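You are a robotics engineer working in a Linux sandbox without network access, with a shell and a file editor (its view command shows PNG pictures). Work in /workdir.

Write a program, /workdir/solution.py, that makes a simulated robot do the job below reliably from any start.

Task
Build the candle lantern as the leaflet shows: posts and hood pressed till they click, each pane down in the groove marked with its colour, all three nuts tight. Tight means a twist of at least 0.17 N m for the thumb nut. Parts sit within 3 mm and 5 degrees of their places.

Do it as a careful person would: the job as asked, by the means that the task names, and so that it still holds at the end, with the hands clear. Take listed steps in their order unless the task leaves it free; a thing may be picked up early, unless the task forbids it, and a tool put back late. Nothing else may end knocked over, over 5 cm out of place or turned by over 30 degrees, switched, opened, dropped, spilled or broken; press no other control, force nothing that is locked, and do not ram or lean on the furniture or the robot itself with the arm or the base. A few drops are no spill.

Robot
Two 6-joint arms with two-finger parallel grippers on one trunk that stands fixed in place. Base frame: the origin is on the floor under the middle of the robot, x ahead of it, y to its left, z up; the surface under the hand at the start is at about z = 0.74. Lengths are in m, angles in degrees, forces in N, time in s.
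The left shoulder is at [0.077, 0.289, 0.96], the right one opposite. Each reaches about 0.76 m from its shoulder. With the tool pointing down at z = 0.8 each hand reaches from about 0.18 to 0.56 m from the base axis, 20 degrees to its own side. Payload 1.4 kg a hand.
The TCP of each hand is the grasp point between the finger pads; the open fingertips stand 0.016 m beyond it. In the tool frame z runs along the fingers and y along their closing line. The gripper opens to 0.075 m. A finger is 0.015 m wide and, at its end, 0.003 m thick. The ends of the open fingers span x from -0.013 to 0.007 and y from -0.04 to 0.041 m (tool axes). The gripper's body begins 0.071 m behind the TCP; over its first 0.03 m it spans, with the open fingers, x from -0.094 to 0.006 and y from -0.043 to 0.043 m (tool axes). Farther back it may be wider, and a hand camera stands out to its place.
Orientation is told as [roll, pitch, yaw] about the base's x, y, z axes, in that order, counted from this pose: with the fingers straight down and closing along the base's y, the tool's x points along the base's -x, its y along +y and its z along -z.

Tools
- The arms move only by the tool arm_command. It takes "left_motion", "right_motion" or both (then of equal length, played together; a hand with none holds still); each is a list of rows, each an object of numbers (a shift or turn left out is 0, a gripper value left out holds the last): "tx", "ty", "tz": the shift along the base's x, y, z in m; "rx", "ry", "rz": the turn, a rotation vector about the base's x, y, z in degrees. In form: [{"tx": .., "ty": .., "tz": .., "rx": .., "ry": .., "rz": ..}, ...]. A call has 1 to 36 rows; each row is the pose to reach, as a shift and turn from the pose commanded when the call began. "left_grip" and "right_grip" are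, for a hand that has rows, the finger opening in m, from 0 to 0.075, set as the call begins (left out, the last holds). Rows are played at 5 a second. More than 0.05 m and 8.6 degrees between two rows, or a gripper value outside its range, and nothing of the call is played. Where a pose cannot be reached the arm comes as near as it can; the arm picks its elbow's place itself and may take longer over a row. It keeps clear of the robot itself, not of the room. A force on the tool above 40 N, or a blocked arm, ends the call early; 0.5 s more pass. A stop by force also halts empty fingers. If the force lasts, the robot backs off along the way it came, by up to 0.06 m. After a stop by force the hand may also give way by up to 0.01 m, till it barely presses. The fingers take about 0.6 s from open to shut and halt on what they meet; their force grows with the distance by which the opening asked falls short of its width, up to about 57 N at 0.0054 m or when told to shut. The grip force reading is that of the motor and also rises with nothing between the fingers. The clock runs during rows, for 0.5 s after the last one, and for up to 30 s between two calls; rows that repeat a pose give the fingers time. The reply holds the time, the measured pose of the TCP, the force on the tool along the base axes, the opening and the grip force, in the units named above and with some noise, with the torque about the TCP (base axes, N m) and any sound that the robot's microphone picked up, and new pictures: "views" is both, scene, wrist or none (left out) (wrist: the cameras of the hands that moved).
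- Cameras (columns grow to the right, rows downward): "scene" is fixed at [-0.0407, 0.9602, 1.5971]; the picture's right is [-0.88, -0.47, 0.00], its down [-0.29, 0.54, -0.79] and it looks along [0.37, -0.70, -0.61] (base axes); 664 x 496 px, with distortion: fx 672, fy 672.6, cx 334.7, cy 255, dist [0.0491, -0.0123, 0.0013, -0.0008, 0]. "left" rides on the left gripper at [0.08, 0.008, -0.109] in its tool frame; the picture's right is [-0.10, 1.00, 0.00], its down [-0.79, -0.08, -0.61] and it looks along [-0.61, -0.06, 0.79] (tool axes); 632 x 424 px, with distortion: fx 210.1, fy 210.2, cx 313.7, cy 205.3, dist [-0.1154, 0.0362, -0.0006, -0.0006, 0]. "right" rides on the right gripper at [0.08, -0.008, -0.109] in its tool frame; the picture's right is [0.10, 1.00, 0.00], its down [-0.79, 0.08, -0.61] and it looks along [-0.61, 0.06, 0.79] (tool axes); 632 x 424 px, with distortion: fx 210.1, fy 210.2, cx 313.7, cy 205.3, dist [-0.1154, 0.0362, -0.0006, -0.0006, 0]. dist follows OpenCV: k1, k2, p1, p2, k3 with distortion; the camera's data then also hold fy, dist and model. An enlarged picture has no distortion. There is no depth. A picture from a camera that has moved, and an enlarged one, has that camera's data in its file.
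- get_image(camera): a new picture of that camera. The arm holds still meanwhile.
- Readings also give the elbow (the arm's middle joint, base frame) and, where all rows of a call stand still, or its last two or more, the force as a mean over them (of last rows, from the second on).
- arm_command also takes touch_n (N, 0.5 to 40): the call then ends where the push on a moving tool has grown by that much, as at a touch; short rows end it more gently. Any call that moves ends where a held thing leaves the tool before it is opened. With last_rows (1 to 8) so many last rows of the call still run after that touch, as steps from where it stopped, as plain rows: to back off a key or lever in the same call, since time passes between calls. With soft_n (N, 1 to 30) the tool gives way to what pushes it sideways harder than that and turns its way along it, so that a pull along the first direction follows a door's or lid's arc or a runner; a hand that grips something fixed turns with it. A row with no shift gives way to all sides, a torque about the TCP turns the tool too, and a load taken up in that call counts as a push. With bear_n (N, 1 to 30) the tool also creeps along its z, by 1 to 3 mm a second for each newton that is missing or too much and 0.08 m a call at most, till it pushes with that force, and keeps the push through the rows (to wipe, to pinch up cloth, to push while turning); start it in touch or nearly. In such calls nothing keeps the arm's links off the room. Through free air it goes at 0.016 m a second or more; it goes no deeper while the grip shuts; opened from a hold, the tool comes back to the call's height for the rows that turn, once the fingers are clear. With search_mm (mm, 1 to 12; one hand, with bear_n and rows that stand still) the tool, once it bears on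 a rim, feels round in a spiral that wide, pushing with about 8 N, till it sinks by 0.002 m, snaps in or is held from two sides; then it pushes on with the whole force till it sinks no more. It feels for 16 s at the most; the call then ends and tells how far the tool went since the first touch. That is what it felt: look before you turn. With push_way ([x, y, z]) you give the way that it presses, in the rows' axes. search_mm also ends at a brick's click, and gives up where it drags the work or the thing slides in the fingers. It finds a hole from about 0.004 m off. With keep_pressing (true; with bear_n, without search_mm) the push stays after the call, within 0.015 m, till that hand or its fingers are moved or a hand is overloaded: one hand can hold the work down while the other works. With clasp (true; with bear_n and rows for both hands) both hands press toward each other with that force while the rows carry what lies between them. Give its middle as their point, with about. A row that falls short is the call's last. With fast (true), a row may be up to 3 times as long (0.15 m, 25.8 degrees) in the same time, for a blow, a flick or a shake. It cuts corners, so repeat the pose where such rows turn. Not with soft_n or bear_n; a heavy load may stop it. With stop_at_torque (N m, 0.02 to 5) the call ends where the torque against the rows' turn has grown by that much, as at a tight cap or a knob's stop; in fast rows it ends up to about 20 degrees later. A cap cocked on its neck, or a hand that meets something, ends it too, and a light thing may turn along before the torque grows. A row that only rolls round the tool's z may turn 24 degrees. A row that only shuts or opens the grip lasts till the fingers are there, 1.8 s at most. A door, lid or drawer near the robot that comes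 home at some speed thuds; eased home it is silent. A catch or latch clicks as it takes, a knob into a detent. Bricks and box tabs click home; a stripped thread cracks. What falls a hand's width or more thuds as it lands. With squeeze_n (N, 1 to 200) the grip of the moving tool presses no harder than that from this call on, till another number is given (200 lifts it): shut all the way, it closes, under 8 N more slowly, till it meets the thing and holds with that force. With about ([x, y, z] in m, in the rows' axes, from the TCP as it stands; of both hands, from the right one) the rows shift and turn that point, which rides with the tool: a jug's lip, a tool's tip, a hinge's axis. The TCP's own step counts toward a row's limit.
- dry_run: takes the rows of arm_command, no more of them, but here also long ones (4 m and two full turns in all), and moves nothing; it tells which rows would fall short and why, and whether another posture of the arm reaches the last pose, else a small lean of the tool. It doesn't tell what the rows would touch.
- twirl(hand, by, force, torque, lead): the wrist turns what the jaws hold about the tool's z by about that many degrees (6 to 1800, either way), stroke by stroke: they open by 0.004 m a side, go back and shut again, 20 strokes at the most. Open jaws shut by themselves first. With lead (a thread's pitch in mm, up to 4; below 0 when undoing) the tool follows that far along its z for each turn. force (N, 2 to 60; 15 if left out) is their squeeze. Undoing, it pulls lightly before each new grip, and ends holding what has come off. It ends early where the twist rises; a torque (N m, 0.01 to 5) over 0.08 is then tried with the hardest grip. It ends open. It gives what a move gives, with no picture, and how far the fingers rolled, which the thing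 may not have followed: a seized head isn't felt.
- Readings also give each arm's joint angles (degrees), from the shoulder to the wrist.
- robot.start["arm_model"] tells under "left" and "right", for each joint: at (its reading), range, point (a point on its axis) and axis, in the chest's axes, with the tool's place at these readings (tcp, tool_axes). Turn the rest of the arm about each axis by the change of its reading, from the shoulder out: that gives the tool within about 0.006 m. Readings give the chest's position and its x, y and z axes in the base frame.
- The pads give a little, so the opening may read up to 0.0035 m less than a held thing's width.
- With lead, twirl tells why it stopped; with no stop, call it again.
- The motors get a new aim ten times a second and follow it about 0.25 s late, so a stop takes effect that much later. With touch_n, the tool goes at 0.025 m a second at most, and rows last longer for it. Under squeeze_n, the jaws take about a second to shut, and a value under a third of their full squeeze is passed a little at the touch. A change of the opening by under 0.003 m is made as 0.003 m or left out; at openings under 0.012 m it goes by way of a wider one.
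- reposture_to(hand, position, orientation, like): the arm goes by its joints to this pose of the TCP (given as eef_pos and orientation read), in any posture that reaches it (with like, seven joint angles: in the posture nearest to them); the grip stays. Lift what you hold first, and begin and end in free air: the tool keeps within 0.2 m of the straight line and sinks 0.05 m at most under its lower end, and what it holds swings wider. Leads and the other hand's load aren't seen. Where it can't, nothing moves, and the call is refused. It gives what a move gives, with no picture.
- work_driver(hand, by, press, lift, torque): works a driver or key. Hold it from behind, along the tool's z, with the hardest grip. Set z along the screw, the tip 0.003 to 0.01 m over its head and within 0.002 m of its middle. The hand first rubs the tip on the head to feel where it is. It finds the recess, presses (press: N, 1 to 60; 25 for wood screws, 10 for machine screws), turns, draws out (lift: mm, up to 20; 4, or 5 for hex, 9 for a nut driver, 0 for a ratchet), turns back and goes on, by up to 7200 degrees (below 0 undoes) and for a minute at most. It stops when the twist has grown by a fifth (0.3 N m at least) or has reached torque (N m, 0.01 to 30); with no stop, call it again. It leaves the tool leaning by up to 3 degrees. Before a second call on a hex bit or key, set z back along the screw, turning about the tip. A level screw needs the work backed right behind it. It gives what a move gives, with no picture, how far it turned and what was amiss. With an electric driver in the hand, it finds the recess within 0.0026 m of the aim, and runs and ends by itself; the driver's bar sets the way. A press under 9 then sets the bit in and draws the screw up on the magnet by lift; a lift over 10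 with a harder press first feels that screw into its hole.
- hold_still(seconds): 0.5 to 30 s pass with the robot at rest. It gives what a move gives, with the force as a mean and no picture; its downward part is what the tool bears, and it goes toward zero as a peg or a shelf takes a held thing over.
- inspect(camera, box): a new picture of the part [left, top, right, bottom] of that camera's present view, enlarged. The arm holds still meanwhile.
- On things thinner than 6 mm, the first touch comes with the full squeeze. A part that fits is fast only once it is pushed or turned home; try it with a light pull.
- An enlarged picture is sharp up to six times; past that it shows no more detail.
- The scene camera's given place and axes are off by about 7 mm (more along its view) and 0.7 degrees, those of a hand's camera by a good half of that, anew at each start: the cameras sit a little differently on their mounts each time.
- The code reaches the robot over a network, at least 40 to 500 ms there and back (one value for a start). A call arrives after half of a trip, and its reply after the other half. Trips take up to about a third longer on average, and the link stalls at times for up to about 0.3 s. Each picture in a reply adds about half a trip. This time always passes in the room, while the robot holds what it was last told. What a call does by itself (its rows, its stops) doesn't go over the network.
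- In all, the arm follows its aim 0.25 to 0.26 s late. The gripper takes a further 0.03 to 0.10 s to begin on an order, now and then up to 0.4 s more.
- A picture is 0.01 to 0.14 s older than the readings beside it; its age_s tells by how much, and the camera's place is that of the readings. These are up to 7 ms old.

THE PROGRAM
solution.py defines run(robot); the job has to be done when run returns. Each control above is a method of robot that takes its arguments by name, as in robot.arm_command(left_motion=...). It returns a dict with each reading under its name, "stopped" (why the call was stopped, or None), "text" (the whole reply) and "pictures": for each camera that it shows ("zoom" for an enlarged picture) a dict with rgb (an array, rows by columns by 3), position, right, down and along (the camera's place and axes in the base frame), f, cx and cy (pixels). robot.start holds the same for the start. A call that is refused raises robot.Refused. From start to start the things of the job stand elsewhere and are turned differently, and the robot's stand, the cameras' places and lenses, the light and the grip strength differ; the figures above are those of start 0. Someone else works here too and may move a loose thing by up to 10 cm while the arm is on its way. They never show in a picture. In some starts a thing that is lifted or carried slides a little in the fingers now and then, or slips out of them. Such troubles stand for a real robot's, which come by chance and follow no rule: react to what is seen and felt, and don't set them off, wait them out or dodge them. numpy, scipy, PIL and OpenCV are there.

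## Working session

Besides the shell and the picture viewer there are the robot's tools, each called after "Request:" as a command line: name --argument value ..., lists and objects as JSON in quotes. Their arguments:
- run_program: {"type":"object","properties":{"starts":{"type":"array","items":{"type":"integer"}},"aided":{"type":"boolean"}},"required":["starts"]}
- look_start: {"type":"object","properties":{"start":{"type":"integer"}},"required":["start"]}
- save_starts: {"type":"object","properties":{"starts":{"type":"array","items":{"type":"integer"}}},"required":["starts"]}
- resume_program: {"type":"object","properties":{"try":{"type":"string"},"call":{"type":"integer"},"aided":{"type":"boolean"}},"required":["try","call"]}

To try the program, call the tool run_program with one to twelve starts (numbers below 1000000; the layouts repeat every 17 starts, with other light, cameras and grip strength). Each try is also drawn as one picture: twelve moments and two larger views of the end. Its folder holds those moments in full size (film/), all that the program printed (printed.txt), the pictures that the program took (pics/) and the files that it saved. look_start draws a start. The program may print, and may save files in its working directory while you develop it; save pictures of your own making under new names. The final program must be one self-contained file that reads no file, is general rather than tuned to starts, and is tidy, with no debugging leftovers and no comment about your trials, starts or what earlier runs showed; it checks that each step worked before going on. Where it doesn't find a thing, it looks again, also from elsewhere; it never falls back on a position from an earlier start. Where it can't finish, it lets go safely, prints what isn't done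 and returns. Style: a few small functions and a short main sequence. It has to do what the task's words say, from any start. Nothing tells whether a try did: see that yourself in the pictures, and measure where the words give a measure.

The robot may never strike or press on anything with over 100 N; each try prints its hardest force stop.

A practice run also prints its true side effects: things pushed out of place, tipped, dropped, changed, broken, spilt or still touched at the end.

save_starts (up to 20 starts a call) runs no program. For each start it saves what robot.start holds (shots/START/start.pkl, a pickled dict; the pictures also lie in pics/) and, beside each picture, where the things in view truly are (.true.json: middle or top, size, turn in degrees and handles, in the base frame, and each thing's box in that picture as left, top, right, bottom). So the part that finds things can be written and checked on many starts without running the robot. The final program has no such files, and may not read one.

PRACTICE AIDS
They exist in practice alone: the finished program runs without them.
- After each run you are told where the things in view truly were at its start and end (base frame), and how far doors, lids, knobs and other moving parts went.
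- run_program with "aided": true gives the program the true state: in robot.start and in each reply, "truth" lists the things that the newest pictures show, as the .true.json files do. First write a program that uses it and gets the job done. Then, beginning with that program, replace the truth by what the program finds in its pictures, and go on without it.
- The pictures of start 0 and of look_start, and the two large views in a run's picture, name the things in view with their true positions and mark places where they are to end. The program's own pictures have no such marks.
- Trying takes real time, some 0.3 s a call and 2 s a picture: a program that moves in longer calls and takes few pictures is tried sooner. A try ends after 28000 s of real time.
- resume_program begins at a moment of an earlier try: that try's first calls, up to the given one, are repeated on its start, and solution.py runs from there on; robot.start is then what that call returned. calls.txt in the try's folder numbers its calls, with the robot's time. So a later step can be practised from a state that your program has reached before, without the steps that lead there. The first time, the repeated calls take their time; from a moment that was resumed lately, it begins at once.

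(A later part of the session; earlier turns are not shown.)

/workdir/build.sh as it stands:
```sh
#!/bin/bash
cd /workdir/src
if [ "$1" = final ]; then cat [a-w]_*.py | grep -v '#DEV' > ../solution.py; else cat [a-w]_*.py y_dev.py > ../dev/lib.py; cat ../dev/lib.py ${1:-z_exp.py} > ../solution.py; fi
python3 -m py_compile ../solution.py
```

```bash
cd /workdir && grep -H "MISHAP" runs/0{20,21,23}_*/log.txt | sed -E 's/runs\///; s/\/log.txt:/ /; s/MISHAP //; s/array//; s/Trouble//; s/; the commanded.*one//; s/ cpu[0-9]+//' | cut -c1-170; echo; grep -h -B0 "held thing left" runs/0*/calls.txt | head -3; for f in runs/0*_start*/; do n=$(grep -c "held thing left" $f/log.txt 2>/dev/null); [ "${n:-0}" -gt 0 ] && echo $f $n; done
```

```text
020_start12 [c932 1676s] ('nut', 'left', ([0.567, 0.213, 0.924])) ('stopped in row 12 (left hand): the held thing left the tool', 'travel', 'glide', 'play', 'command'] [(
020_start12 [c947 1714s] ('nut', None, ([0.592, 0.104, 0.74 ])) ('the nut is not where it was') ['persist', 'install', 'bring', 'insert', 'take', 'reach_for'] [('left', 0
020_start12 [c957 1739s] ('nut', None, ([0.592, 0.103, 0.74 ])) ('the nut is not where it was') ['persist', 'install', 'bring', 'insert', 'take', 'reach_for'] [('left', 0
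020_start12 [c967 1762s] ('nut', None, ([0.593, 0.103, 0.74 ])) ('the nut is not where it was') ['persist', 'install', 'bring', 'insert', 'take', 'reach_for'] [('left', 0
020_start12 [c975 1777s] ('nut', None, ([0.593, 0.102, 0.74 ])) ('the nut is not where it was') ['persist', 'install', 'bring', 'insert', 'take', 'reach_for'] [('left', 0
020_start15 [c718 1253s] ('roof', 'right', ([ 0.676, -0.16 ,  0.839])) ('stopped in row 7 (right hand): the held thing left the tool', 'travel', 'glide', 'play', 'command
020_start20 [c1229 2560s] ('hood', None, ([0.418, 0.092, 0.921])) ('the hood does not sit in its place') ['persist', 'install', 'bring', 'insert'] [('left', 0.0746), ('ri
020_start4 [c151 358s] ('cup', 'right', ([ 0.484, -0.379,  0.856])) ('stopped in row 8 (right hand): the held thing left the tool', 'travel', 'glide', 'play', 'command'] 
020_start4 [c167 395s] ('cup', None, ([ 0.478, -0.387,  0.74 ])) ('the fingers missed the cup') ['persist', 'install', 'bring', 'insert', 'take', 'pinch'] [('left', 0.075
020_start4 [c721 1423s] ('pane', None, ([0.44 , 0.335, 0.746])) ('no hand can bring the pane there') ['persist', 'install', 'bring', 'insert', 'take'] [('left', 0.0149), 
020_start4 [c734 1456s] ('pane', None, ([0.441, 0.334, 0.746])) ('no hand can bring the pane there') ['persist', 'install', 'bring', 'insert', 'take'] [('left', 0.075), (
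020_start4 [c744 1478s] ('pane', None, ([0.441, 0.335, 0.746])) ('no hand can bring the pane there') ['persist', 'install', 'bring', 'insert', 'take'] [('left', 0.075), (
020_start4 [c754 1499s] ('pane', None, ([0.441, 0.336, 0.746])) ('no hand can bring the pane there') ['persist', 'install', 'bring', 'insert', 'take'] [('left', 0.075), (
020_start4 [c764 1520s] ('pane', None, ([0.441, 0.335, 0.746])) ('no hand can bring the pane there') ['persist', 'install', 'bring', 'insert', 'take'] [('left', 0.075), (
020_start4 [c951 1960s] ('nut', None, ([ 0.653, -0.012,  0.74 ])) ('no free way') ['persist', 'install', 'bring', 'move_aside', 'draw_near', 'find_again', 'searching_view
020_start4 [c953 1963s] ('nut', None, ([ 0.653, -0.012,  0.74 ])) ('no free way') ['persist', 'recover', 'find_again', 'searching_views', 'view_from_above', 'go_alone', '
020_start4 [c955 1966s] ('nut', None, ([ 0.653, -0.012,  0.74 ])) ('no free way') ['persist', 'recover', 'find_again', 'searching_views', 'view_from_above', 'go_alone', '
020_start4 [c957 1969s] ('nut', None, ([ 0.653, -0.012,  0.74 ])) ('no free way') ['persist', 'recover', 'find_again', 'searching_views', 'view_from_above', 'go_alone', '
020_start4 [c959 1972s] ('nut', None, ([ 0.653, -0.012,  0.74 ])) ('no free way') ['persist', 'recover', 'find_again', 'searching_views', 'view_from_above', 'go_alone', '
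020_start4 [c961 1975s] ('nut', None, ([ 0.399, -0.44 ,  0.74 ])) ('no free way') ['persist', 'install', 'bring', 'insert', 'take', 'reach_for', 'go_alone', 'travel', 'ro
020_start4 [c963 1978s] ('nut', None, ([ 0.399, -0.44 ,  0.74 ])) ('no free way') ['persist', 'recover', 'find_again', 'searching_views', 'view_from_above', 'go_alone', '
020_start4 [c965 1981s] ('nut', None, ([ 0.399, -0.44 ,  0.74 ])) ('no free way') ['persist', 'recover', 'find_again', 'searching_views', 'view_from_above', 'go_alone', '
020_start4 [c1004 2120s] ('nut', None, ([ 0.399, -0.44 ,  0.74 ])) ('the base is not to be found') ['persist', 'recover', 'find_again', 'follow_hints'] [('left', 0.075), 
020_start4 [c1043 2270s] ('nut', None, ([ 0.399, -0.44 ,  0.74 ])) ('the base is not to be found') ['persist', 'recover', 'find_again', 'follow_hints'] [('left', 0.075), 
020_start5 [c1334 3062s] ('hood', None, ([0.453, 0.008, 0.921])) ('the hood does not sit in its place') ['persist', 'install', 'bring', 'insert'] [('left', 0.075), ('righ
021_start12 [c153 352s] ('nut', None, ([0.339, 0.044, 0.741])) ('the fingers missed the nut') ['persist', 'set_upright', 'transfer', 'take', 'pinch'] [('left', 0.0), ('ri
021_start12 [c169 389s] ('nut', None, ([0.352, 0.034, 0.741])) ('the fingers missed the nut') ['persist', 'set_upright', 'transfer', 'take', 'pinch'] [('left', 0.0), ('ri
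021_start12 [c186 428s] ('nut', None, ([0.362, 0.028, 0.741])) ('the fingers missed the nut') ['persist', 'set_upright', 'transfer', 'take', 'pinch'] [('left', 0.0), ('ri
023_start209 [c114 283s] ('nut', 'right', ([ 0.421, -0.045,  0.856])) ('stopped in row 10 (right hand): the held thing left the tool') ['persist', 'move_aside', 'transfer
023_start209 [c571 1221s] ('pane', None, ([ 0.48 , -0.048,  0.737])) ('the pane does not sit in its place') ['persist', 'install', 'bring', 'insert'] [('left', 0.0751), (
023_start209 [c586 1260s] ('pane', None, ([0.53 , 0.081, 0.74 ])) ('the pane is not where it was') ['persist', 'install', 'bring', 'insert', 'take', 'reach_for'] [('left'
023_start210 [c174 417s] ('candle', None, ([0.52 , 0.484, 0.74 ])) ('the candle is not where it was') ['persist', 'install', 'bring', 'insert', 'take', 'reach_for'] [('le
023_start213 [c425 905s] ('frame', None, ([0.641, 0.299, 0.74 ])) ('the fingers missed the frame') ['persist', 'install', 'bring', 'insert', 'take', 'pinch'] [('left', 0.
023_start213 [c1186 2560s] ('nut', None, ([0.362, 0.074, 0.879])) ('the fingers missed the nut') ['persist', 'install', 'screw_down', 'run_down', 'tighten', 'pinch'] [('l
023_start215 [c27 86s] None ('not found: base') ['persist', 'survey', 'find_landmarks'] [('left', 0.0749), ('right', 0.0749)]
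023_start216 [c99 257s] ('nut', None, ([0.341, 0.122, 0.74 ])) ('the nut is not where it was') ['persist', 'move_aside', 'transfer', 'take', 'reach_for'] [('left', 0.0451
023_start216 [c127 341s] ('nut', None, ([ 0.413, -0.076,  0.74 ])) ('the nut is not where it was') ['persist', 'move_aside', 'transfer', 'take', 'reach_for'] [('left', 0.
023_start216 [c255 636s] ('sleeve', 'right', ([ 0.386, -0.222,  0.789])) ('stopped in row 7 (right hand): the held thing left the tool') ['persist', 'install', 'bring', '
023_start216 [c1102 2445s] ('nut', 'right', ([0.328, 0.081, 0.903])) ('out of reach') ['persist', 'install', 'bring', 'insert', 'enter', 'line_up', 'reach', 'move', 'way'
023_start217 [c147 354s] ('cup', None, ([ 0.612, -0.299,  0.74 ])) ('the fingers missed the cup') ['persist', 'install', 'bring', 'insert', 'take', 'pinch'] [('left', 0.0
023_start217 [c757 1481s] ('nut', 'left', ([ 0.386, -0.078,  0.839])) ('stopped in row 7 (left hand): the held thing left the tool', 'travel', 'glide', 'play', 'command']
023_start217 [c782 1542s] ('nut', 'left', ([ 0.387, -0.079,  0.847])) ('stopped in row 7 (left hand): the held thing left the tool', 'travel', 'glide', 'play', 'command']
023_start217 [c1258 2681s] ('hood', None, ([0.44 , 0.08 , 0.921])) ('the hood does not sit in its place') ['persist', 'install', 'bring', 'insert'] [('left', 0.075), ('ri
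023_start217 [c1270 2716s] ('hood', None, ([0.479, 0.142, 0.74 ])) ('the hood does not stand up') ['persist', 'install', 'set_upright'] [('left', 0.075), ('right', 0.057)

runs/016_start9/ 2
runs/019_start1/ 2
runs/019_start12/ 2
runs/019_start8/ 12
runs/020_start12/ 2
runs/020_start15/ 2
runs/020_start4/ 2
runs/023_start209/ 2
runs/023_start213/ 1
runs/023_start216/ 2
runs/023_start217/ 4
```

```bash
cd /workdir && grep -H "MISHAP.*held thing" runs/016_start9/log.txt runs/019_start8/log.txt | sed -E 's/runs\///; s/\/log.txt:/ /; s/MISHAP //; s/array//; s/Trouble//; s/; the commanded.*one//; s/ cpu[0-9]+//' | cut -c1-200; grep -B6 -A3 "held thing left" runs/016_start9/log.txt | cut -c1-160 | head -30; grep -h "heard" runs/02[03]*/log.txt | sed -E 's/.*heard: ([^]]*)\].*/\1/' | cut -c1-70 | sort | uniq -c | sort -rn | head -20
```

```text
019_start8 [c185 351s] ('cup', 'right', ([ 0.39 , -0.398,  0.771])) ('stopped in row 6 (right hand): the held thing left the tool') ['persist', 'install', 'bring', 'insert', 'take', 'move', 'glide', '
019_start8 [c1028 1840s] ('nut', None, ([0.465, 0.097, 0.878])) ('stopped in row 20 (left hand): the held thing left the tool') ['persist', 'install', 'screw_down', 'turn', 'play', 'command'] [('left'
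019_start8 [c1054 1905s] ('nut', None, ([0.465, 0.098, 0.879])) ('stopped in row 19 (left hand): the held thing left the tool') ['persist', 'install', 'screw_down', 'turn', 'play', 'command'] [('left'
019_start8 [c1070 1934s] ('nut', None, ([0.466, 0.099, 0.879])) ('stopped in row 22 (left hand): the held thing left the tool') ['persist', 'install', 'screw_down', 'turn', 'play', 'command'] [('left'
019_start8 [c1086 1964s] ('nut', None, ([0.466, 0.098, 0.879])) ('stopped in row 17 (left hand): the held thing left the tool') ['persist', 'install', 'screw_down', 'turn', 'play', 'command'] [('left'
019_start8 [c1102 1993s] ('nut', None, ([0.466, 0.099, 0.879])) ('stopped in row 21 (left hand): the held thing left the tool') ['persist', 'install', 'screw_down', 'turn', 'play', 'command'] [('left'
[c173 344s cpu43] travel right cost 0.00 rows 6 of 1
[c174 347s cpu43]     glide right miss [ 0.16 -0.26  0.13  0.12 -0.29 -0.21] lead [-1.  1. -1.  1.  1.  1.] mm [ 0.9 -0.  -0.8] w 0.00
[c175 347s cpu43]   fit#94 grasp cup right q=0.50 at [ 0.3992 -0.1008  0.7397] d [ 1.2 -1.5 -0.3] [-0.1  0.1  0. ]
[c176 349s cpu43]     glide right miss [ 0.06 -0.06  0.28 -0.4   0.02 -0.15] lead [-0.9  1.   1.  -1.  -1.   0.7] mm [0.4 0.  0.5] w 0.00
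[c177 350s cpu43]     glide right miss [-0.07 -0.1   0.23 -0.2   0.08  0.08] lead [-0.1  1.   1.  -1.  -0.8 -1. ] mm [0.3 0.8 0.2] w 0.00
[c178 352s cpu43] grasped cup 0.0492
[c180 355s cpu43]    TEXT ['stopped in row 6 (right hand): the held thing left the tool; the commanded pose is now the measured one']
[c181 356s cpu43] Traceback (most recent call last):
  File "solution.py", line 1791, in run
    build(cell)
--
    clicked |= self.command([dict(zip(('tx', 'ty', 'tz', 'rx', 'ry', 'rz'), r.tolist())) for r in rows],
               ~~~~~~~~~~~~^^^^^^^^^^^^^^^^^^^^^^^^^^^^^^^^^^^^^^^^^^^^^^^^^^^^^^^^^^^^^^^^^^^^^^^^^^^^^
                            **({} if opening is None else {self.name + '_grip': min(opening, WIDE)}))
                            ^^^^^^^^^^^^^^^^^^^^^^^^^^^^^^^^^^^^^^^^^^^^^^^^^^^^^^^^^^^^^^^^^^^^^^^^^
  File "solution.py", line 775, in command
    raise Trouble(reply['stopped'] or 'the arm falls short')
<run_path>.Trouble: stopped in row 6 (right hand): the held thing left the tool; the commanded pose is now the measured one

    111 snap'
     20 pop'
      2 snap, snap'
      1 thud', 'stopped in row 12 (left hand): the held thing left the tool; t
      1 pop, pop'
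```

```bash
cd /workdir/dev && rm -f ../tmp/nfw.cell; (timeout 560 python3 mockf.py 216 1 > ../tmp/a.txt 2>&1 & timeout 560 python3 mockf.py 209 2 > ../tmp/b.txt 2>&1; wait; cut -c1-260 ../tmp/a.txt | tail -12; echo; cut -c1-260 ../tmp/b.txt | tail -12)
```

```text
216 1 {'stop': 13, 'the lantern is not where it was': 1, 'the hood is not where it was': 1} [0, 0] [np.True_, np.True_]

  late 4 pane Arm stop ['install', 'bring', 'insert', 'enter', 'move', 'glide', 'play', 'command']
  late 5 pane Arm stop ['install', 'bring', 'insert', 'enter', 'line_up', 'reach', 'move', 'glide', 'play', 'command']
  late 4 nut Thing stop ['install', 'screw_down', 'run_down', 'let_nut_go', 'grip', 'command']
209 2 {'stop': 21, 'the roof is not where it should be': 1} [0, 0] [np.True_, np.True_]
```

```bash
cd /workdir/dev && (timeout 560 python3 mockf.py 208 3 > ../tmp/a.txt 2>&1 & timeout 560 python3 mockf.py 217 4 > ../tmp/b.txt 2>&1; wait; cut -c1-260 ../tmp/a.txt | tail -12; echo; cut -c1-260 ../tmp/b.txt | tail -12); cd ..; ./build.sh; cat tmp/stop.txt; df -h /workdir | tail -1; du -sh runs
```

```text
208 3 {'stop': 16, 'the post is not where it was': 1, 'the frame is not where it was': 1, 'the nut is not where it was': 1, 'the hood is not where it was': 1} [0, 0] [np.True_, np.True_]

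  late 4 nut Thing stop ['install', 'screw_down', 'run_down', 'tighten', 'turn', '<lambda>', 'glide', 'play', 'command']
  late 5 nut Thing stop ['install', 'screw_down', 'run_down', 'let_nut_go', 'grip', 'command']
  late 6 nut Thing stop ['install', 'screw_down', 'reach_nut', 'glide', 'play', 'command']
FAILED too many mishaps
217 4 {'stop': 15} [0, 0] [np.True_, np.True_]
none
/dev/vda        252G   14G   68G  18% /
12G	runs
```

Request:
run_program --starts '[343,348,350,354,355,344,352,353,345,340,347,349]'

```text
start 343: the program ran to its end; ended at 2270 s after 1150 calls; force stops 0; side effects: none; picture: runs/024_start343/film.png
truly, at the start (base frame, m): lantern base middle [0.575, 0.091, 0.815], turned -177.0 degrees; column sleeve middle [0.469, -0.15, 0.804], turned -98.0 degrees; column sleeve middle [0.464, -0.186, 0.804], turned -98.0 degrees; column sleeve middle [0.459, -0.221, 0.804], turned -98.0 degrees; candle cup middle [0.531, -0.392, 0.749], turned -41.0 degrees; lantern candle middle [0.645, 0.518, 0.775], turned 116.0 degrees; slotted frame middle [0.672, 0.326, 0.746], turned -90.0 degrees; orange pane middle [0.464, 0.428, 0.808], turned 3.0 degrees; teal pane middle [0.466, 0.392, 0.808], turned 3.0 degrees; orange pane middle [0.471, 0.284, 0.808], turned 3.0 degrees; teal pane middle [0.467, 0.356, 0.808], turned 3.0 degrees; orange pane middle [0.469, 0.32, 0.808], turned 3.0 degrees; teal pane middle [0.473, 0.248, 0.808], turned 3.0 degrees; copper roof middle [0.626, -0.154, 0.773], turned -88.0 degrees; corner post middle [0.484, -0.043, 0.804], turned -98.0 degrees; thumb nut middle [0.542, 0.296, 0.747], turned 177.0 degrees
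truly, at the end (base frame, m): lantern base middle [0.424, 0.098, 0.815], turned 164.0 degrees; column sleeve middle [0.442, 0.026, 0.804], turned -46.0 degrees; column sleeve middle [0.477, 0.15, 0.804], turned -61.0 degrees; column sleeve middle [0.353, 0.119, 0.804], turned -46.0 degrees; candle cup middle [0.424, 0.099, 0.76], turned 48.0 degrees; lantern candle middle [0.425, 0.098, 0.789], turned 38.0 degrees; slotted frame middle [0.425, 0.098, 0.858], turned -136.0 degrees; orange pane middle [0.442, 0.16, 0.811], turned -16.0 degrees; teal pane middle [0.38, 0.144, 0.811], turned 44.0 degrees; orange pane middle [0.469, 0.052, 0.811], turned 44.0 degrees; teal pane middle [0.407, 0.037, 0.811], turned -16.0 degrees; orange pane middle [0.362, 0.083, 0.811], turned -76.0 degrees; copper roof middle [0.424, 0.098, 0.897], turned -75.0 degrees; corner post middle [0.495, 0.078, 0.804], turned -76.0 degrees; thumb nut middle [0.477, 0.15, 0.886], turned 96.0 degrees; corner post middle [0.371, 0.046, 0.804], turned -91.0 degrees

start 348: the program ran to its end; ended at 2653 s after 1246 calls; force stops 0; side effects: none; picture: runs/024_start348/film.png
truly, at the start (base frame, m): lantern base middle [0.648, 0.059, 0.815], turned 155.0 degrees; column sleeve middle [0.475, -0.183, 0.804], turned -90.0 degrees; column sleeve middle [0.475, -0.219, 0.804], turned -90.0 degrees; column sleeve middle [0.475, -0.255, 0.804], turned -90.0 degrees; candle cup middle [0.402, -0.392, 0.749], turned -94.0 degrees; lantern candle middle [0.673, 0.545, 0.775], turned 3.0 degrees; slotted frame middle [0.654, 0.309, 0.746], turned 72.0 degrees; orange pane middle [0.481, 0.419, 0.808], turned 0.0 degrees; teal pane middle [0.481, 0.383, 0.808], turned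 0.0 degrees; orange pane middle [0.48, 0.275, 0.808], turned 0.0 degrees; teal pane middle [0.48, 0.347, 0.808], turned 0.0 degrees; orange pane middle [0.48, 0.311, 0.808], turned 0.0 degrees; teal pane middle [0.48, 0.239, 0.808], turned 0.0 degrees; copper roof middle [0.625, -0.217, 0.773], turned -11.0 degrees; corner post middle [0.475, -0.075, 0.804], turned -90.0 degrees; thumb nut middle [0.424, 0.089, 0.747], turned 177.0 degrees
truly, at the end (base frame, m): lantern base middle [0.42, 0.058, 0.815], turned 157.0 degrees; column sleeve middle [0.429, -0.016, 0.804], turned -53.0 degrees; column sleeve middle [0.48, 0.102, 0.804], turned -53.0 degrees; column sleeve middle [0.352, 0.087, 0.804], turned -54.0 degrees; candle cup middle [0.42, 0.058, 0.76], turned -11.0 degrees; lantern candle middle [0.42, 0.057, 0.789], turned -66.0 degrees; slotted frame middle [0.42, 0.057, 0.858], turned -23.0 degrees; orange pane middle [0.445, 0.116, 0.811], turned -23.0 degrees; teal pane middle [0.381, 0.109, 0.811], turned 37.0 degrees; orange pane middle [0.458, 0.006, 0.811], turned 37.0 degrees; teal pane middle [0.395, -0.002, 0.811], turned -23.0 degrees; orange pane middle [0.357, 0.05, 0.811], turned -83.0 degrees; teal pane middle [0.484, 0.065, 0.811], turned -83.0 degrees; copper roof middle [0.42, 0.058, 0.897], turned 37.0 degrees; corner post middle [0.488, 0.028, 0.805], turned -114.0 degrees; thumb nut middle [0.352, 0.087, 0.886], turned 122.0 degrees

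start 350: the program ran to its end; ended at 2492 s after 1314 calls; force stops 0; side effects: none; picture: runs/024_start350/film.png
truly, at the start (base frame, m): lantern base middle [0.667, 0.104, 0.815], turned -167.0 degrees; column sleeve middle [0.473, -0.142, 0.804], turned -94.0 degrees; column sleeve middle [0.471, -0.178, 0.804], turned -94.0 degrees; column sleeve middle [0.468, -0.214, 0.804], turned -94.0 degrees; candle cup middle [0.738, -0.304, 0.749], turned -111.0 degrees; lantern candle middle [0.562, 0.512, 0.775], turned 22.0 degrees; slotted frame middle [0.62, 0.336, 0.746], turned 18.0 degrees; orange pane middle [0.406, 0.405, 0.808], turned 4.0 degrees; teal pane middle [0.408, 0.369, 0.808], turned 4.0 degrees; orange pane middle [0.415, 0.261, 0.808], turned 4.0 degrees; teal pane middle [0.41, 0.333, 0.808], turned 4.0 degrees; orange pane middle [0.413, 0.297, 0.808], turned 4.0 degrees; teal pane middle [0.417, 0.225, 0.808], turned 4.0 degrees; copper roof middle [0.657, -0.133, 0.773], turned -64.0 degrees; corner post middle [0.481, -0.034, 0.804], turned -94.0 degrees; thumb nut middle [0.457, 0.084, 0.747], turned -179.0 degrees
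truly, at the end (base frame, m): lantern base middle [0.429, 0.101, 0.815], turned 165.0 degrees; column sleeve middle [0.448, 0.03, 0.804], turned -45.0 degrees; column sleeve middle [0.482, 0.153, 0.804], turned -60.0 degrees; column sleeve middle [0.357, 0.12, 0.804], turned -60.0 degrees; lantern candle middle [0.43, 0.101, 0.789], turned -34.0 degrees; slotted frame middle [0.429, 0.101, 0.858], turned -75.0 degrees; orange pane middle [0.446, 0.163, 0.811], turned -15.0 degrees; teal pane middle [0.384, 0.146, 0.811], turned 45.0 degrees; orange pane middle [0.474, 0.055, 0.811], turned 45.0 degrees; teal pane middle [0.412, 0.039, 0.811], turned -15.0 degrees; orange pane middle [0.367, 0.084, 0.811], turned -75.0 degrees; teal pane middle [0.491, 0.117, 0.811], turned -75.0 degrees; copper roof middle [0.429, 0.1, 0.897], turned -75.0 degrees; corner post middle [0.5, 0.082, 0.804], turned -75.0 degrees; thumb nut middle [0.357, 0.12, 0.886], turned 124.0 degrees; corner post middle [0.377, 0.049, 0.804], turned -90.0 degrees
Mishap: the hood does not sit in its place

start 354: the program ran to its end; ended at 2555 s after 1269 calls; force stops 0; side effects: none; picture: runs/024_start354/film.png
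truly, at the start (base frame, m): lantern base middle [0.564, 0.065, 0.815], turned 168.0 degrees; column sleeve middle [0.446, -0.189, 0.804], turned -96.0 degrees; column sleeve middle [0.442, -0.225, 0.804], turned -96.0 degrees; column sleeve middle [0.439, -0.261, 0.804], turned -96.0 degrees; candle cup middle [0.684, -0.383, 0.749], turned 5.0 degrees; lantern candle middle [0.738, 0.475, 0.775], turned -32.0 degrees; slotted frame middle [0.658, 0.269, 0.746], turned -175.0 degrees; orange pane middle [0.498, 0.466, 0.808], turned -3.0 degrees; teal pane middle [0.497, 0.43, 0.808], turned -3.0 degrees; orange pane middle [0.492, 0.322, 0.808], turned -3.0 degrees; teal pane middle [0.495, 0.394, 0.808], turned -3.0 degrees; orange pane middle [0.494, 0.358, 0.808], turned -3.0 degrees; teal pane middle [0.49, 0.286, 0.808], turned -3.0 degrees; copper roof middle [0.675, -0.173, 0.773], turned -55.0 degrees; corner post middle [0.456, -0.082, 0.804], turned -96.0 degrees; thumb nut middle [0.37, 0.224, 0.747], turned 14.0 degrees
truly, at the end (base frame, m): lantern base middle [0.426, 0.068, 0.815], turned 163.0 degrees; column sleeve middle [0.443, -0.004, 0.804], turned -47.0 degrees; column sleeve middle [0.48, 0.118, 0.804], turned -60.0 degrees; column sleeve middle [0.355, 0.088, 0.804], turned -47.0 degrees; candle cup middle [0.426, 0.068, 0.76], turned 61.0 degrees; lantern candle middle [0.426, 0.067, 0.789], turned -93.0 degrees; slotted frame middle [0.427, 0.068, 0.858], turned 163.0 degrees; orange pane middle [0.445, 0.129, 0.811], turned -17.0 degrees; teal pane middle [0.383, 0.114, 0.811], turned 43.0 degrees; orange pane middle [0.471, 0.021, 0.811], turned 43.0 degrees; teal pane middle [0.408, 0.006, 0.811], turned -17.0 degrees; orange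 pane middle [0.364, 0.053, 0.811], turned -77.0 degrees; copper roof middle [0.427, 0.067, 0.897], turned -77.0 degrees; corner post middle [0.497, 0.046, 0.804], turned -62.0 degrees; thumb nut middle [0.48, 0.118, 0.886], turned -79.0 degrees; corner post middle [0.372, 0.017, 0.804], turned -92.0 degrees
Mishap: the fingers missed the cup

start 355: the program ran to its end; ended at 2413 s after 1231 calls; force stops 0; side effects: none; picture: runs/024_start355/film.png
truly, at the start (base frame, m): lantern base middle [0.551, 0.063, 0.815], turned -9.0 degrees; column sleeve middle [0.495, -0.211, 0.804], turned -91.0 degrees; column sleeve middle [0.494, -0.247, 0.804], turned -91.0 degrees; column sleeve middle [0.494, -0.283, 0.804], turned -91.0 degrees; candle cup middle [0.641, -0.347, 0.749], turned -124.0 degrees; lantern candle middle [0.651, 0.498, 0.775], turned 56.0 degrees; slotted frame middle [0.663, 0.324, 0.746], turned -47.0 degrees; orange pane middle [0.475, 0.414, 0.808], turned 0.0 degrees; teal pane middle [0.475, 0.378, 0.808], turned 0.0 degrees; orange pane middle [0.475, 0.27, 0.808], turned 0.0 degrees; teal pane middle [0.475, 0.342, 0.808], turned 0.0 degrees; orange pane middle [0.475, 0.306, 0.808], turned 0.0 degrees; teal pane middle [0.475, 0.234, 0.808], turned 0.0 degrees; copper roof middle [0.657, -0.169, 0.773], turned -116.0 degrees; corner post middle [0.496, -0.103, 0.804], turned -91.0 degrees; thumb nut middle [0.395, 0.296, 0.747], turned 111.0 degrees
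truly, at the end (base frame, m): lantern base middle [0.431, 0.041, 0.815], turned -87.0 degrees; column sleeve middle [0.435, -0.033, 0.804], turned -57.0 degrees; column sleeve middle [0.494, 0.082, 0.804], turned -57.0 degrees; column sleeve middle [0.365, 0.075, 0.804], turned -43.0 degrees; candle cup middle [0.432, 0.042, 0.76], turned -60.0 degrees; lantern candle middle [0.431, 0.042, 0.789], turned 39.0 degrees; slotted frame middle [0.432, 0.041, 0.858], turned -147.0 degrees; orange pane middle [0.461, 0.098, 0.811], turned -27.0 degrees; teal pane middle [0.396, 0.095, 0.811], turned 33.0 degrees; orange pane middle [0.466, -0.012, 0.811], turned 33.0 degrees; teal pane middle [0.402, -0.015, 0.811], turned -27.0 degrees; teal pane middle [0.496, 0.045, 0.811], turned -87.0 degrees; copper roof middle [0.432, 0.041, 0.897], turned -87.0 degrees; corner post middle [0.497, 0.007, 0.804], turned -58.0 degrees; thumb nut middle [0.365, 0.075, 0.886], turned 25.0 degrees; corner post middle [0.369, 0.001, 0.804], turned -103.0 degrees
Mishap: the candle is not where it was

start 344: the program ran to its end; ended at 2908 s after 1386 calls; force stops 0; side effects: none; picture: runs/024_start344/film.png
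truly, at the start (base frame, m): lantern base middle [0.537, 0.027, 0.815], turned 2.0 degrees; column sleeve middle [0.473, -0.206, 0.804], turned -92.0 degrees; column sleeve middle [0.471, -0.242, 0.804], turned -92.0 degrees; column sleeve middle [0.47, -0.278, 0.804], turned -92.0 degrees; candle cup middle [0.672, -0.369, 0.749], turned 82.0 degrees; lantern candle middle [0.775, 0.399, 0.775], turned 145.0 degrees; slotted frame middle [0.613, 0.287, 0.746], turned -59.0 degrees; orange pane middle [0.44, 0.37, 0.808], turned -7.0 degrees; teal pane middle [0.436, 0.334, 0.808], turned -7.0 degrees; orange pane middle [0.423, 0.227, 0.808], turned -7.0 degrees; teal pane middle [0.431, 0.298, 0.808], turned -7.0 degrees; orange pane middle [0.427, 0.263, 0.808], turned -7.0 degrees; teal pane middle [0.419, 0.191, 0.808], turned -7.0 degrees; copper roof middle [0.656, -0.195, 0.773], turned -59.0 degrees; corner post middle [0.476, -0.098, 0.804], turned -92.0 degrees; thumb nut middle [0.395, -0.038, 0.747], turned -92.0 degrees
truly, at the end (base frame, m): lantern base middle [0.441, 0.046, 0.815], turned -77.0 degrees; column sleeve middle [0.457, -0.025, 0.804], turned -62.0 degrees; column sleeve middle [0.494, 0.097, 0.804], turned -44.0 degrees; column sleeve middle [0.37, 0.068, 0.804], turned -46.0 degrees; candle cup middle [0.441, 0.046, 0.76], turned 171.0 degrees; lantern candle middle [0.44, 0.045, 0.789], turned 98.0 degrees; slotted frame middle [0.44, 0.047, 0.858], turned -137.0 degrees; orange pane middle [0.458, 0.108, 0.811], turned -16.0 degrees; teal pane middle [0.422, -0.015, 0.811], turned -16.0 degrees; orange pane middle [0.485, 0.0, 0.811], turned -136.0 degrees; teal pane middle [0.503, 0.061, 0.811], turned -76.0 degrees;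 orange pane middle [0.378, 0.031, 0.811], turned -76.0 degrees; teal pane middle [0.396, 0.093, 0.811], turned -136.0 degrees; copper roof middle [0.441, 0.047, 0.897], turned -77.0 degrees; corner post middle [0.511, 0.025, 0.804], turned -47.0 degrees; thumb nut middle [0.37, 0.067, 0.886], turned -149.0 degrees

start 352: the program ran to its end; ended at 2823 s after 1291 calls; force stops 0; side effects: lan pane3 broken; picture: runs/024_start352/film.png
truly, at the start (base frame, m): lantern base middle [0.517, 0.029, 0.815], turned -8.0 degrees; column sleeve middle [0.384, -0.226, 0.804], turned -97.0 degrees; column sleeve middle [0.38, -0.262, 0.804], turned -97.0 degrees; column sleeve middle [0.376, -0.298, 0.804], turned -97.0 degrees; candle cup middle [0.519, -0.461, 0.749], turned -34.0 degrees; lantern candle middle [0.593, 0.454, 0.775], turned -120.0 degrees; slotted frame middle [0.621, 0.322, 0.746], turned -4.0 degrees; orange pane middle [0.421, 0.391, 0.808], turned -17.0 degrees; teal pane middle [0.41, 0.357, 0.808], turned -17.0 degrees; orange pane middle [0.379, 0.254, 0.808], turned -17.0 degrees; teal pane middle [0.4, 0.323, 0.808], turned -17.0 degrees; orange pane middle [0.389, 0.288, 0.808], turned -17.0 degrees; teal pane middle [0.368, 0.219, 0.808], turned -17.0 degrees; copper roof middle [0.547, -0.2, 0.773], turned -72.0 degrees; corner post middle [0.397, -0.119, 0.804], turned -97.0 degrees; thumb nut middle [0.597, 0.195, 0.747], turned -7.0 degrees
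truly, at the end (base frame, m): lantern base middle [0.397, 0.036, 0.815], turned -89.0 degrees; column sleeve middle [0.399, -0.038, 0.804], turned -60.0 degrees; column sleeve middle [0.462, 0.074, 0.804], turned -59.0 degrees; column sleeve middle [0.332, 0.073, 0.804], turned -45.0 degrees; candle cup middle [0.398, 0.036, 0.76], turned 44.0 degrees; lantern candle middle [0.397, 0.035, 0.789], turned 166.0 degrees; slotted frame middle [0.398, 0.036, 0.858], turned -89.0 degrees; orange pane middle [0.429, 0.091, 0.811], turned -29.0 degrees; teal pane middle [0.365, 0.092, 0.811], turned 31.0 degrees; orange pane middle [-1.534, 8.252, -60.0], turned -147.0 degrees; teal pane middle [0.367, -0.02, 0.811], turned -29.0 degrees; orange pane middle [0.334, 0.035, 0.811], turned -89.0 degrees; teal pane middle [0.462, 0.037, 0.811], turned -89.0 degrees; copper roof middle [0.397, 0.036, 0.897], turned -89.0 degrees; corner post middle [0.462, 0.0, 0.804], turned -104.0 degrees; thumb nut middle [0.461, 0.074, 0.886], turned -80.0 degrees
Mishap: the pane does not go in
Mishap: no hand can bring the pane there
Mishap: no hand can bring the pane there
Mishap: no hand can bring the pane there
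Mishap: no hand can bring the pane there
Mishap: no hand can bring the pane there
Mishap: no hand can bring the pane there
GAVE UP pane

start 353: the program ran to its end; ended at 2555 s after 1293 calls; force stops 0; side effects: none; picture: runs/024_start353/film.png
truly, at the start (base frame, m): lantern base middle [0.606, 0.068, 0.815], turned 1.0 degrees; column sleeve middle [0.479, -0.167, 0.804], turned -91.0 degrees; column sleeve middle [0.478, -0.203, 0.804], turned -91.0 degrees; column sleeve middle [0.478, -0.239, 0.804], turned -91.0 degrees; candle cup middle [0.619, -0.302, 0.749], turned -19.0 degrees; lantern candle middle [0.643, 0.51, 0.775], turned -7.0 degrees; slotted frame middle [0.664, 0.297, 0.746], turned -64.0 degrees; orange pane middle [0.422, 0.38, 0.808], turned 7.0 degrees; teal pane middle [0.426, 0.345, 0.808], turned 7.0 degrees; orange pane middle [0.439, 0.237, 0.808], turned 7.0 degrees; teal pane middle [0.431, 0.309, 0.808], turned 7.0 degrees; orange pane middle [0.435, 0.273, 0.808], turned 7.0 degrees; teal pane middle [0.443, 0.202, 0.808], turned 7.0 degrees; copper roof middle [0.674, -0.146, 0.773], turned 92.0 degrees; corner post middle [0.482, -0.059, 0.804], turned -91.0 degrees; thumb nut middle [0.392, -0.08, 0.747], turned -1.0 degrees
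truly, at the end (base frame, m): lantern base middle [0.441, 0.068, 0.815], turned -74.0 degrees; column sleeve middle [0.462, -0.003, 0.804], turned -59.0 degrees; column sleeve middle [0.492, 0.122, 0.804], turned -58.0 degrees; column sleeve middle [0.369, 0.086, 0.804], turned -59.0 degrees; candle cup middle [0.441, 0.068, 0.76], turned 82.0 degrees; lantern candle middle [0.442, 0.067, 0.789], turned -35.0 degrees; slotted frame middle [0.441, 0.067, 0.858], turned -134.0 degrees; orange pane middle [0.455, 0.13, 0.811], turned -14.0 degrees; teal pane middle [0.394, 0.112, 0.811], turned 46.0 degrees; orange pane middle [0.488, 0.024, 0.811], turned 46.0 degrees; teal pane middle [0.426, 0.006, 0.811], turned -14.0 degrees; orange pane middle [0.38, 0.049, 0.811], turned -73.0 degrees; copper roof middle [0.441, 0.068, 0.897], turned 166.0 degrees; corner post middle [0.513, 0.051, 0.804], turned -59.0 degrees; thumb nut middle [0.462, -0.003, 0.886], turned -76.0 degrees; corner post middle [0.39, 0.014, 0.804], turned -104.0 degrees
Mishap: the cup is not where it was
Mishap: list index out of range
Mishap: list index out of range
Mishap: list index out of range
Mishap: list index out of range
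Mishap: list index out of range

start 345: the program ran to its end; ended at 2857 s after 1306 calls; force stops 0; side effects: none; picture: runs/024_start345/film.png
truly, at the start (base frame, m): lantern base middle [0.532, -0.015, 0.815], turned 2.0 degrees; column sleeve middle [0.473, -0.284, 0.804], turned -85.0 degrees; column sleeve middle [0.476, -0.32, 0.804], turned -85.0 degrees; column sleeve middle [0.479, -0.355, 0.804], turned -85.0 degrees; candle cup middle [0.773, -0.418, 0.749], turned -154.0 degrees; lantern candle middle [0.685, 0.424, 0.775], turned -35.0 degrees; slotted frame middle [0.652, 0.242, 0.746], turned 84.0 degrees; orange pane middle [0.455, 0.331, 0.808], turned 14.0 degrees; teal pane middle [0.464, 0.296, 0.808], turned 14.0 degrees; orange pane middle [0.489, 0.191, 0.808], turned 14.0 degrees; teal pane middle [0.472, 0.261, 0.808], turned 14.0 degrees; orange pane middle [0.481, 0.226, 0.808], turned 14.0 degrees; teal pane middle [0.498, 0.156, 0.808], turned 14.0 degrees; copper roof middle [0.61, -0.232, 0.773], turned -90.0 degrees; corner post middle [0.463, -0.176, 0.804], turned -85.0 degrees; thumb nut middle [0.408, -0.019, 0.747], turned -98.0 degrees
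truly, at the end (base frame, m): lantern base middle [0.428, 0.012, 0.815], turned 34.0 degrees; column sleeve middle [0.433, -0.062, 0.804], turned -56.0 degrees; column sleeve middle [0.489, 0.054, 0.804], turned -41.0 degrees; column sleeve middle [0.361, 0.044, 0.804], turned -26.0 degrees; candle cup middle [0.428, 0.013, 0.76], turned -75.0 degrees; lantern candle middle [0.428, 0.012, 0.789], turned -107.0 degrees; slotted frame middle [0.428, 0.012, 0.858], turned 94.0 degrees; orange pane middle [0.456, 0.07, 0.811], turned -26.0 degrees; teal pane middle [0.399, -0.046, 0.811], turned -26.0 degrees; orange pane middle [0.463, -0.041, 0.811], turned -146.0 degrees; teal pane middle [0.392, 0.066, 0.811], turned 34.0 degrees; orange pane middle [0.364, 0.008, 0.811], turned -86.0 degrees; teal pane middle [0.492, 0.016, 0.811], turned -86.0 degrees; copper roof middle [0.429, 0.012, 0.897], turned -86.0 degrees; corner post middle [0.494, -0.02, 0.805], turned -56.0 degrees; thumb nut middle [0.433, -0.062, 0.886], turned -97.0 degrees
Mishap: stopped in row 6 (left hand): the held thing left the tool; the commanded pose is now the measured one

start 340: the program ran to its end; ended at 3223 s after 1526 calls; force stops 0; side effects: none; picture: runs/024_start340/film.png
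truly, at the start (base frame, m): lantern base middle [0.542, 0.029, 0.815], turned 14.0 degrees; column sleeve middle [0.382, -0.219, 0.804], turned -91.0 degrees; column sleeve middle [0.381, -0.255, 0.804], turned -91.0 degrees; column sleeve middle [0.381, -0.291, 0.804], turned -91.0 degrees; candle cup middle [0.463, -0.339, 0.749], turned 4.0 degrees; lantern candle middle [0.405, 0.429, 0.775], turned 96.0 degrees; slotted frame middle [0.577, 0.294, 0.746], turned -96.0 degrees; orange pane middle [0.387, 0.363, 0.808], turned 2.0 degrees; teal pane middle [0.388, 0.327, 0.808], turned 2.0 degrees; orange pane middle [0.393, 0.219, 0.808], turned 2.0 degrees; teal pane middle [0.39, 0.291, 0.808], turned 2.0 degrees; orange pane middle [0.391, 0.255, 0.808], turned 2.0 degrees; teal pane middle [0.394, 0.183, 0.808], turned 2.0 degrees; copper roof middle [0.631, -0.218, 0.773], turned -174.0 degrees; corner post middle [0.383, -0.111, 0.804], turned -91.0 degrees; thumb nut middle [0.373, 0.009, 0.747], turned -65.0 degrees
truly, at the end (base frame, m): lantern base middle [0.41, 0.044, 0.815], turned -79.0 degrees; column sleeve middle [0.424, -0.028, 0.804], turned -49.0 degrees; column sleeve middle [0.465, 0.093, 0.804], turned -49.0 degrees; column sleeve middle [0.339, 0.068, 0.804], turned -34.0 degrees; candle cup middle [0.41, 0.045, 0.76], turned 60.0 degrees; lantern candle middle [0.432, 0.419, 0.76], turned 162.0 degrees; slotted frame middle [0.41, 0.045, 0.858], turned 161.0 degrees; orange pane middle [0.43, 0.105, 0.811], turned -19.0 degrees; teal pane middle [0.368, 0.093, 0.811], turned 41.0 degrees; orange pane middle [0.452, -0.004, 0.811], turned 41.0 degrees; teal pane middle [0.389, -0.017, 0.811], turned -19.0 degrees; orange pane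 middle [0.347, 0.032, 0.811], turned -79.0 degrees; teal pane middle [0.473, 0.056, 0.811], turned -79.0 degrees; copper roof middle [0.41, 0.044, 0.897], turned -79.0 degrees; corner post middle [0.48, 0.02, 0.804], turned -79.0 degrees; thumb nut middle [0.34, 0.068, 0.886], turned -104.0 degrees
Mishap: the fingers missed the candle
Mishap: the candle is not where it was
Mishap: the candle is not where it was
Mishap: the candle is not where it was
Mishap: the candle does not stand up
Mishap: the candle does not stand up
Mishap: the candle does not stand up
GAVE UP candle
Mishap: the fingers missed the nut

start 347: the program ran to its end; ended at 2682 s after 1354 calls; force stops 0; side effects: none; picture: runs/024_start347/film.png
truly, at the start (base frame, m): lantern base middle [0.563, -0.008, 0.815], turned 1.0 degrees; column sleeve middle [0.482, -0.282, 0.804], turned -94.0 degrees; column sleeve middle [0.48, -0.318, 0.804], turned -94.0 degrees; column sleeve middle [0.477, -0.354, 0.804], turned -94.0 degrees; candle cup middle [0.427, -0.091, 0.749], turned -84.0 degrees; lantern candle middle [0.512, 0.456, 0.775], turned -56.0 degrees; slotted frame middle [0.664, 0.248, 0.746], turned 35.0 degrees; orange pane middle [0.484, 0.356, 0.808], turned -8.0 degrees; teal pane middle [0.478, 0.32, 0.808], turned -8.0 degrees; orange pane middle [0.462, 0.214, 0.808], turned -8.0 degrees; teal pane middle [0.473, 0.285, 0.808], turned -8.0 degrees; orange pane middle [0.468, 0.249, 0.808], turned -8.0 degrees; teal pane middle [0.457, 0.178, 0.808], turned -8.0 degrees; copper roof middle [0.638, -0.248, 0.773], turned -103.0 degrees; corner post middle [0.489, -0.174, 0.804], turned -94.0 degrees; thumb nut middle [0.714, 0.096, 0.747],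 turned -100.0 degrees
truly, at the end (base frame, m): lantern base middle [0.434, 0.027, 0.815], turned 27.0 degrees; column sleeve middle [0.431, -0.047, 0.804], turned -63.0 degrees; column sleeve middle [0.5, 0.061, 0.804], turned -63.0 degrees; column sleeve middle [0.372, 0.068, 0.804], turned -33.0 degrees; candle cup middle [0.433, 0.026, 0.76], turned -71.0 degrees; lantern candle middle [0.433, 0.025, 0.789], turned -172.0 degrees; slotted frame middle [0.433, 0.026, 0.858], turned 27.0 degrees; orange pane middle [0.468, 0.08, 0.811], turned -33.0 degrees; teal pane middle [0.404, 0.084, 0.811], turned 27.0 degrees; orange pane middle [0.463, -0.03, 0.811], turned 27.0 degrees; teal pane middle [0.399, -0.028, 0.811], turned -33.0 degrees; orange pane middle [0.369, 0.029, 0.811], turned -93.0 degrees; teal pane middle [0.497, 0.023, 0.811], turned -93.0 degrees; copper roof middle [0.434, 0.026, 0.897], turned -93.0 degrees; corner post middle [0.496, -0.013, 0.804], turned -63.0 degrees; thumb nut middle [0.5, 0.061, 0.886], turned 168.0 degrees
Mishap: the candle is not where it was

start 349: the program ran to its end; ended at 2642 s after 1394 calls; force stops 0; side effects: none; picture: runs/024_start349/film.png
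truly, at the start (base frame, m): lantern base middle [0.52, 0.077, 0.815], turned -2.0 degrees; column sleeve middle [0.484, -0.202, 0.804], turned -92.0 degrees; column sleeve middle [0.483, -0.238, 0.804], turned -92.0 degrees; column sleeve middle [0.481, -0.274, 0.804], turned -92.0 degrees; candle cup middle [0.664, -0.384, 0.749], turned -43.0 degrees; lantern candle middle [0.63, 0.435, 0.775], turned -89.0 degrees; slotted frame middle [0.643, 0.292, 0.746], turned -179.0 degrees; orange pane middle [0.446, 0.426, 0.808], turned 8.0 degrees; teal pane middle [0.451, 0.391, 0.808], turned 8.0 degrees; orange pane middle [0.465, 0.284, 0.808], turned 8.0 degrees; teal pane middle [0.456, 0.355, 0.808], turned 8.0 degrees; orange pane middle [0.46, 0.319, 0.808], turned 8.0 degrees; teal pane middle [0.47, 0.248, 0.808], turned 8.0 degrees; copper roof middle [0.669, -0.17, 0.773], turned -168.0 degrees; corner post middle [0.489, -0.094, 0.804], turned -92.0 degrees; thumb nut middle [0.375, -0.051, 0.747], turned 41.0 degrees
truly, at the end (base frame, m): lantern base middle [0.436, 0.045, 0.815], turned -86.0 degrees; column sleeve middle [0.442, -0.029, 0.804], turned -56.0 degrees; column sleeve middle [0.498, 0.087, 0.804], turned -56.0 degrees; column sleeve middle [0.369, 0.077, 0.804], turned -41.0 degrees; candle cup middle [0.437, 0.045, 0.76], turned 35.0 degrees; lantern candle middle [0.437, 0.046, 0.789], turned -159.0 degrees; slotted frame middle [0.437, 0.045, 0.858], turned 94.0 degrees; orange pane middle [0.464, 0.102, 0.811], turned -26.0 degrees; teal pane middle [0.4, 0.098, 0.811], turned 34.0 degrees; orange pane middle [0.472, -0.008, 0.811], turned 34.0 degrees; teal pane middle [0.408, -0.012, 0.811], turned -26.0 degrees; orange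 pane middle [0.372, 0.041, 0.811], turned -86.0 degrees; copper roof middle [0.437, 0.046, 0.897], turned -86.0 degrees; corner post middle [0.503, 0.013, 0.804], turned -116.0 degrees; thumb nut middle [0.369, 0.077, 0.886], turned -12.0 degrees; corner post middle [0.375, 0.003, 0.804], turned -78.0 degrees
Mishap: stopped in row 6 (right hand): the held thing left the tool; the commanded pose is now the measured one
Mishap: stopped in row 8 (left hand): the held thing left the tool; the commanded pose is now the measured one
Mishap: the post does not go in
Mishap: stopped in row 8 (left hand): the held thing left the tool; the commanded pose is now the measured one
```

```bash
cd /workdir; cp -r src tmp/src_run024; grep -H "MISHAP\|FINISHED" runs/024_*/log.txt | sed -E 's/runs\/024_start//; s/\/log.txt:/ /; s/MISHAP //; s/array//; s/Trouble//; s/; the commanded.*one//; s/ cpu[0-9]+//; s/.persist., //' | cut -c1-230
```

```text
340 [c201 457s] ('candle', None, ([0.788, 0.181, 0.734])) ('the fingers missed the candle') ['install', 'bring', 'move_aside', 'transfer', 'take', 'pinch'] [('left', 0.0), ('right', 0.0623)]
340 [c214 494s] ('candle', None, ([0.801, 0.21 , 0.74 ])) ('the candle is not where it was') ['install', 'set_upright', 'draw_near', 'reach_for'] [('left', 0.0), ('right', 0.0623)]
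340 [c268 640s] ('candle', None, ([0.81, 0.21, 0.74])) ('the candle is not where it was') ['install', 'set_upright', 'draw_near', 'reach_for'] [('left', 0.0), ('right', 0.0623)]
340 [c294 706s] ('candle', None, ([0.81 , 0.209, 0.74 ])) ('the candle is not where it was') ['install', 'set_upright', 'draw_near', 'reach_for'] [('left', 0.0), ('right', 0.0623)]
340 [c344 837s] ('candle', None, ([0.819, 0.209, 0.74 ])) ('the candle does not stand up') ['install', 'set_upright'] [('left', 0.0745), ('right', 0.0623)]
340 [c352 856s] ('candle', None, ([0.819, 0.207, 0.74 ])) ('the candle does not stand up') ['install', 'set_upright'] [('left', 0.0745), ('right', 0.0623)]
340 [c360 876s] ('candle', None, ([0.819, 0.206, 0.74 ])) ('the candle does not stand up') ['install', 'set_upright'] [('left', 0.0745), ('right', 0.0623)]
340 [c1161 2380s] ('nut', None, ([0.399, 0.469, 0.74 ])) ('the fingers missed the nut') ['install', 'bring', 'insert', 'take', 'pinch'] [('left', 0.0), ('right', 0.0367)]
340 [c1525 3223s] FINISHED 1 clicks 4
343 [c1149 2270s] FINISHED 0 clicks 4
344 [c1385 2907s] FINISHED 0 clicks 4
345 [c106 256s] ('nut', 'left', ([0.4  , 0.126, 0.822])) ('stopped in row 6 (left hand): the held thing left the tool') ['move_aside', 'transfer', 'glide', 'play', 'command'] [('left', 0.0), ('right', 0.075)]
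345 [c1305 2857s] FINISHED 0 clicks 4
347 [c177 393s] ('candle', None, ([0.506, 0.458, 0.74 ])) ('the candle is not where it was') ['install', 'bring', 'insert', 'take', 'reach_for'] [('left', 0.06), ('right', 0.063)]
347 [c1353 2682s] FINISHED 0 clicks 4
348 [c1245 2652s] FINISHED 0 clicks 4
349 [c103 219s] ('nut', 'right', ([0.392, 0.004, 0.835])) ('stopped in row 6 (right hand): the held thing left the tool') ['move_aside', 'transfer', 'glide', 'play', 'command'] [('left', 0.0749), ('right', 0.0)]
349 [c153 333s] ('base', 'left', ([0.53 , 0.06 , 0.836])) ('stopped in row 8 (left hand): the held thing left the tool') ['carry_base', 'transfer', 'play', 'command'] [('left', 0.0), ('right', 0.0367)]
349 [c461 832s] ('post', 'right', ([0.377, 0.003, 0.765])) ('the post does not go in') ['install', 'bring', 'insert', 'enter'] [('left', 0.0749), ('right', 0.0117)]
349 [c545 984s] ('frame', 'left', ([0.638, 0.296, 0.866])) ('stopped in row 8 (left hand): the held thing left the tool', 'travel', 'glide', 'play', 'command'] [('left', 0.0), ('right', 0.0246)]
349 [c1393 2642s] FINISHED 0 clicks 4
350 [c1265 2406s] ('hood', None, ([0.431, 0.102, 0.921])) ('the hood does not sit in its place') ['install', 'bring', 'insert'] [('left', 0.075), ('right', 0.0561)]
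350 [c1313 2492s] FINISHED 0 clicks 4
352 [c562 1163s] ('pane', 'right', ([ 0.429, -0.013,  0.754])) ('the pane does not go in') ['install', 'bring', 'insert', 'enter'] [('left', 0.075), ('right', 0.0018)]
352 [c569 1183s] ('pane', 'right', ([ 0.241, -0.485,  0.891])) ('no hand can bring the pane there') ['install', 'bring', 'insert', 'take'] [('left', 0.075), ('right', 0.0018)]
352 [c574 1192s] ('pane', 'right', ([ 0.267, -0.499,  0.896])) ('no hand can bring the pane there') ['install', 'bring', 'insert', 'take'] [('left', 0.075), ('right', 0.0018)]
352 [c579 1200s] ('pane', 'right', ([ 0.271, -0.502,  0.884])) ('no hand can bring the pane there') ['install', 'bring', 'insert', 'take'] [('left', 0.075), ('right', 0.0018)]
352 [c584 1208s] ('pane', 'right', ([ 0.238, -0.482,  0.88 ])) ('no hand can bring the pane there') ['install', 'bring', 'insert', 'take'] [('left', 0.075), ('right', 0.0018)]
352 [c591 1224s] ('pane', 'right', ([ 0.225, -0.474,  0.882])) ('no hand can bring the pane there') ['install', 'bring', 'insert', 'take'] [('left', 0.075), ('right', 0.0018)]
352 [c596 1233s] ('pane', 'right', ([ 0.223, -0.473,  0.884])) ('no hand can bring the pane there') ['install', 'bring', 'insert', 'take'] [('left', 0.075), ('right', 0.0018)]
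352 [c1290 2822s] FINISHED 1 clicks 4
353 [c143 330s] ('cup', None, ([ 0.612, -0.3  ,  0.74 ])) ('the cup is not where it was') ['install', 'bring', 'insert', 'take', 'reach_for'] [('left', 0.0749), ('right', 0.0711)]
353 [c1202 2371s] ('nut', None, ([ 0.456, -0.002,  0.878])) IndexError('list index out of range') ['install', 'screw_down', 'reach_nut'] [('left', 0.0374), ('right', 0.0367)]
353 [c1208 2384s] ('nut', None, ([ 0.457, -0.003,  0.88 ])) IndexError('list index out of range') ['install', 'screw_down', 'reach_nut'] [('left', 0.0374), ('right', 0.0367)]
353 [c1214 2398s] ('nut', None, ([ 0.456, -0.003,  0.88 ])) IndexError('list index out of range') ['install', 'screw_down', 'reach_nut'] [('left', 0.0374), ('right', 0.0367)]
353 [c1220 2412s] ('nut', None, ([ 0.456, -0.003,  0.879])) IndexError('list index out of range') ['install', 'screw_down', 'reach_nut'] [('left', 0.0374), ('right', 0.0367)]
353 [c1226 2425s] ('nut', None, ([ 0.456, -0.002,  0.88 ])) IndexError('list index out of range') ['install', 'screw_down', 'reach_nut'] [('left', 0.0374), ('right', 0.0367)]
353 [c1292 2555s] FINISHED 0 clicks 4
354 [c129 298s] ('cup', None, ([ 0.683, -0.374,  0.74 ])) ('the fingers missed the cup') ['install', 'bring', 'move_aside', 'transfer', 'take', 'pinch'] [('left', 0.0748), ('right', 0.0)]
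354 [c1268 2554s] FINISHED 0 clicks 4
355 [c169 361s] ('candle', None, ([0.647, 0.506, 0.74 ])) ('the candle is not where it was') ['install', 'bring', 'insert', 'take', 'reach_for'] [('left', 0.0598), ('right', 0.0623)]
355 [c1230 2412s] FINISHED 0 clicks 4
```

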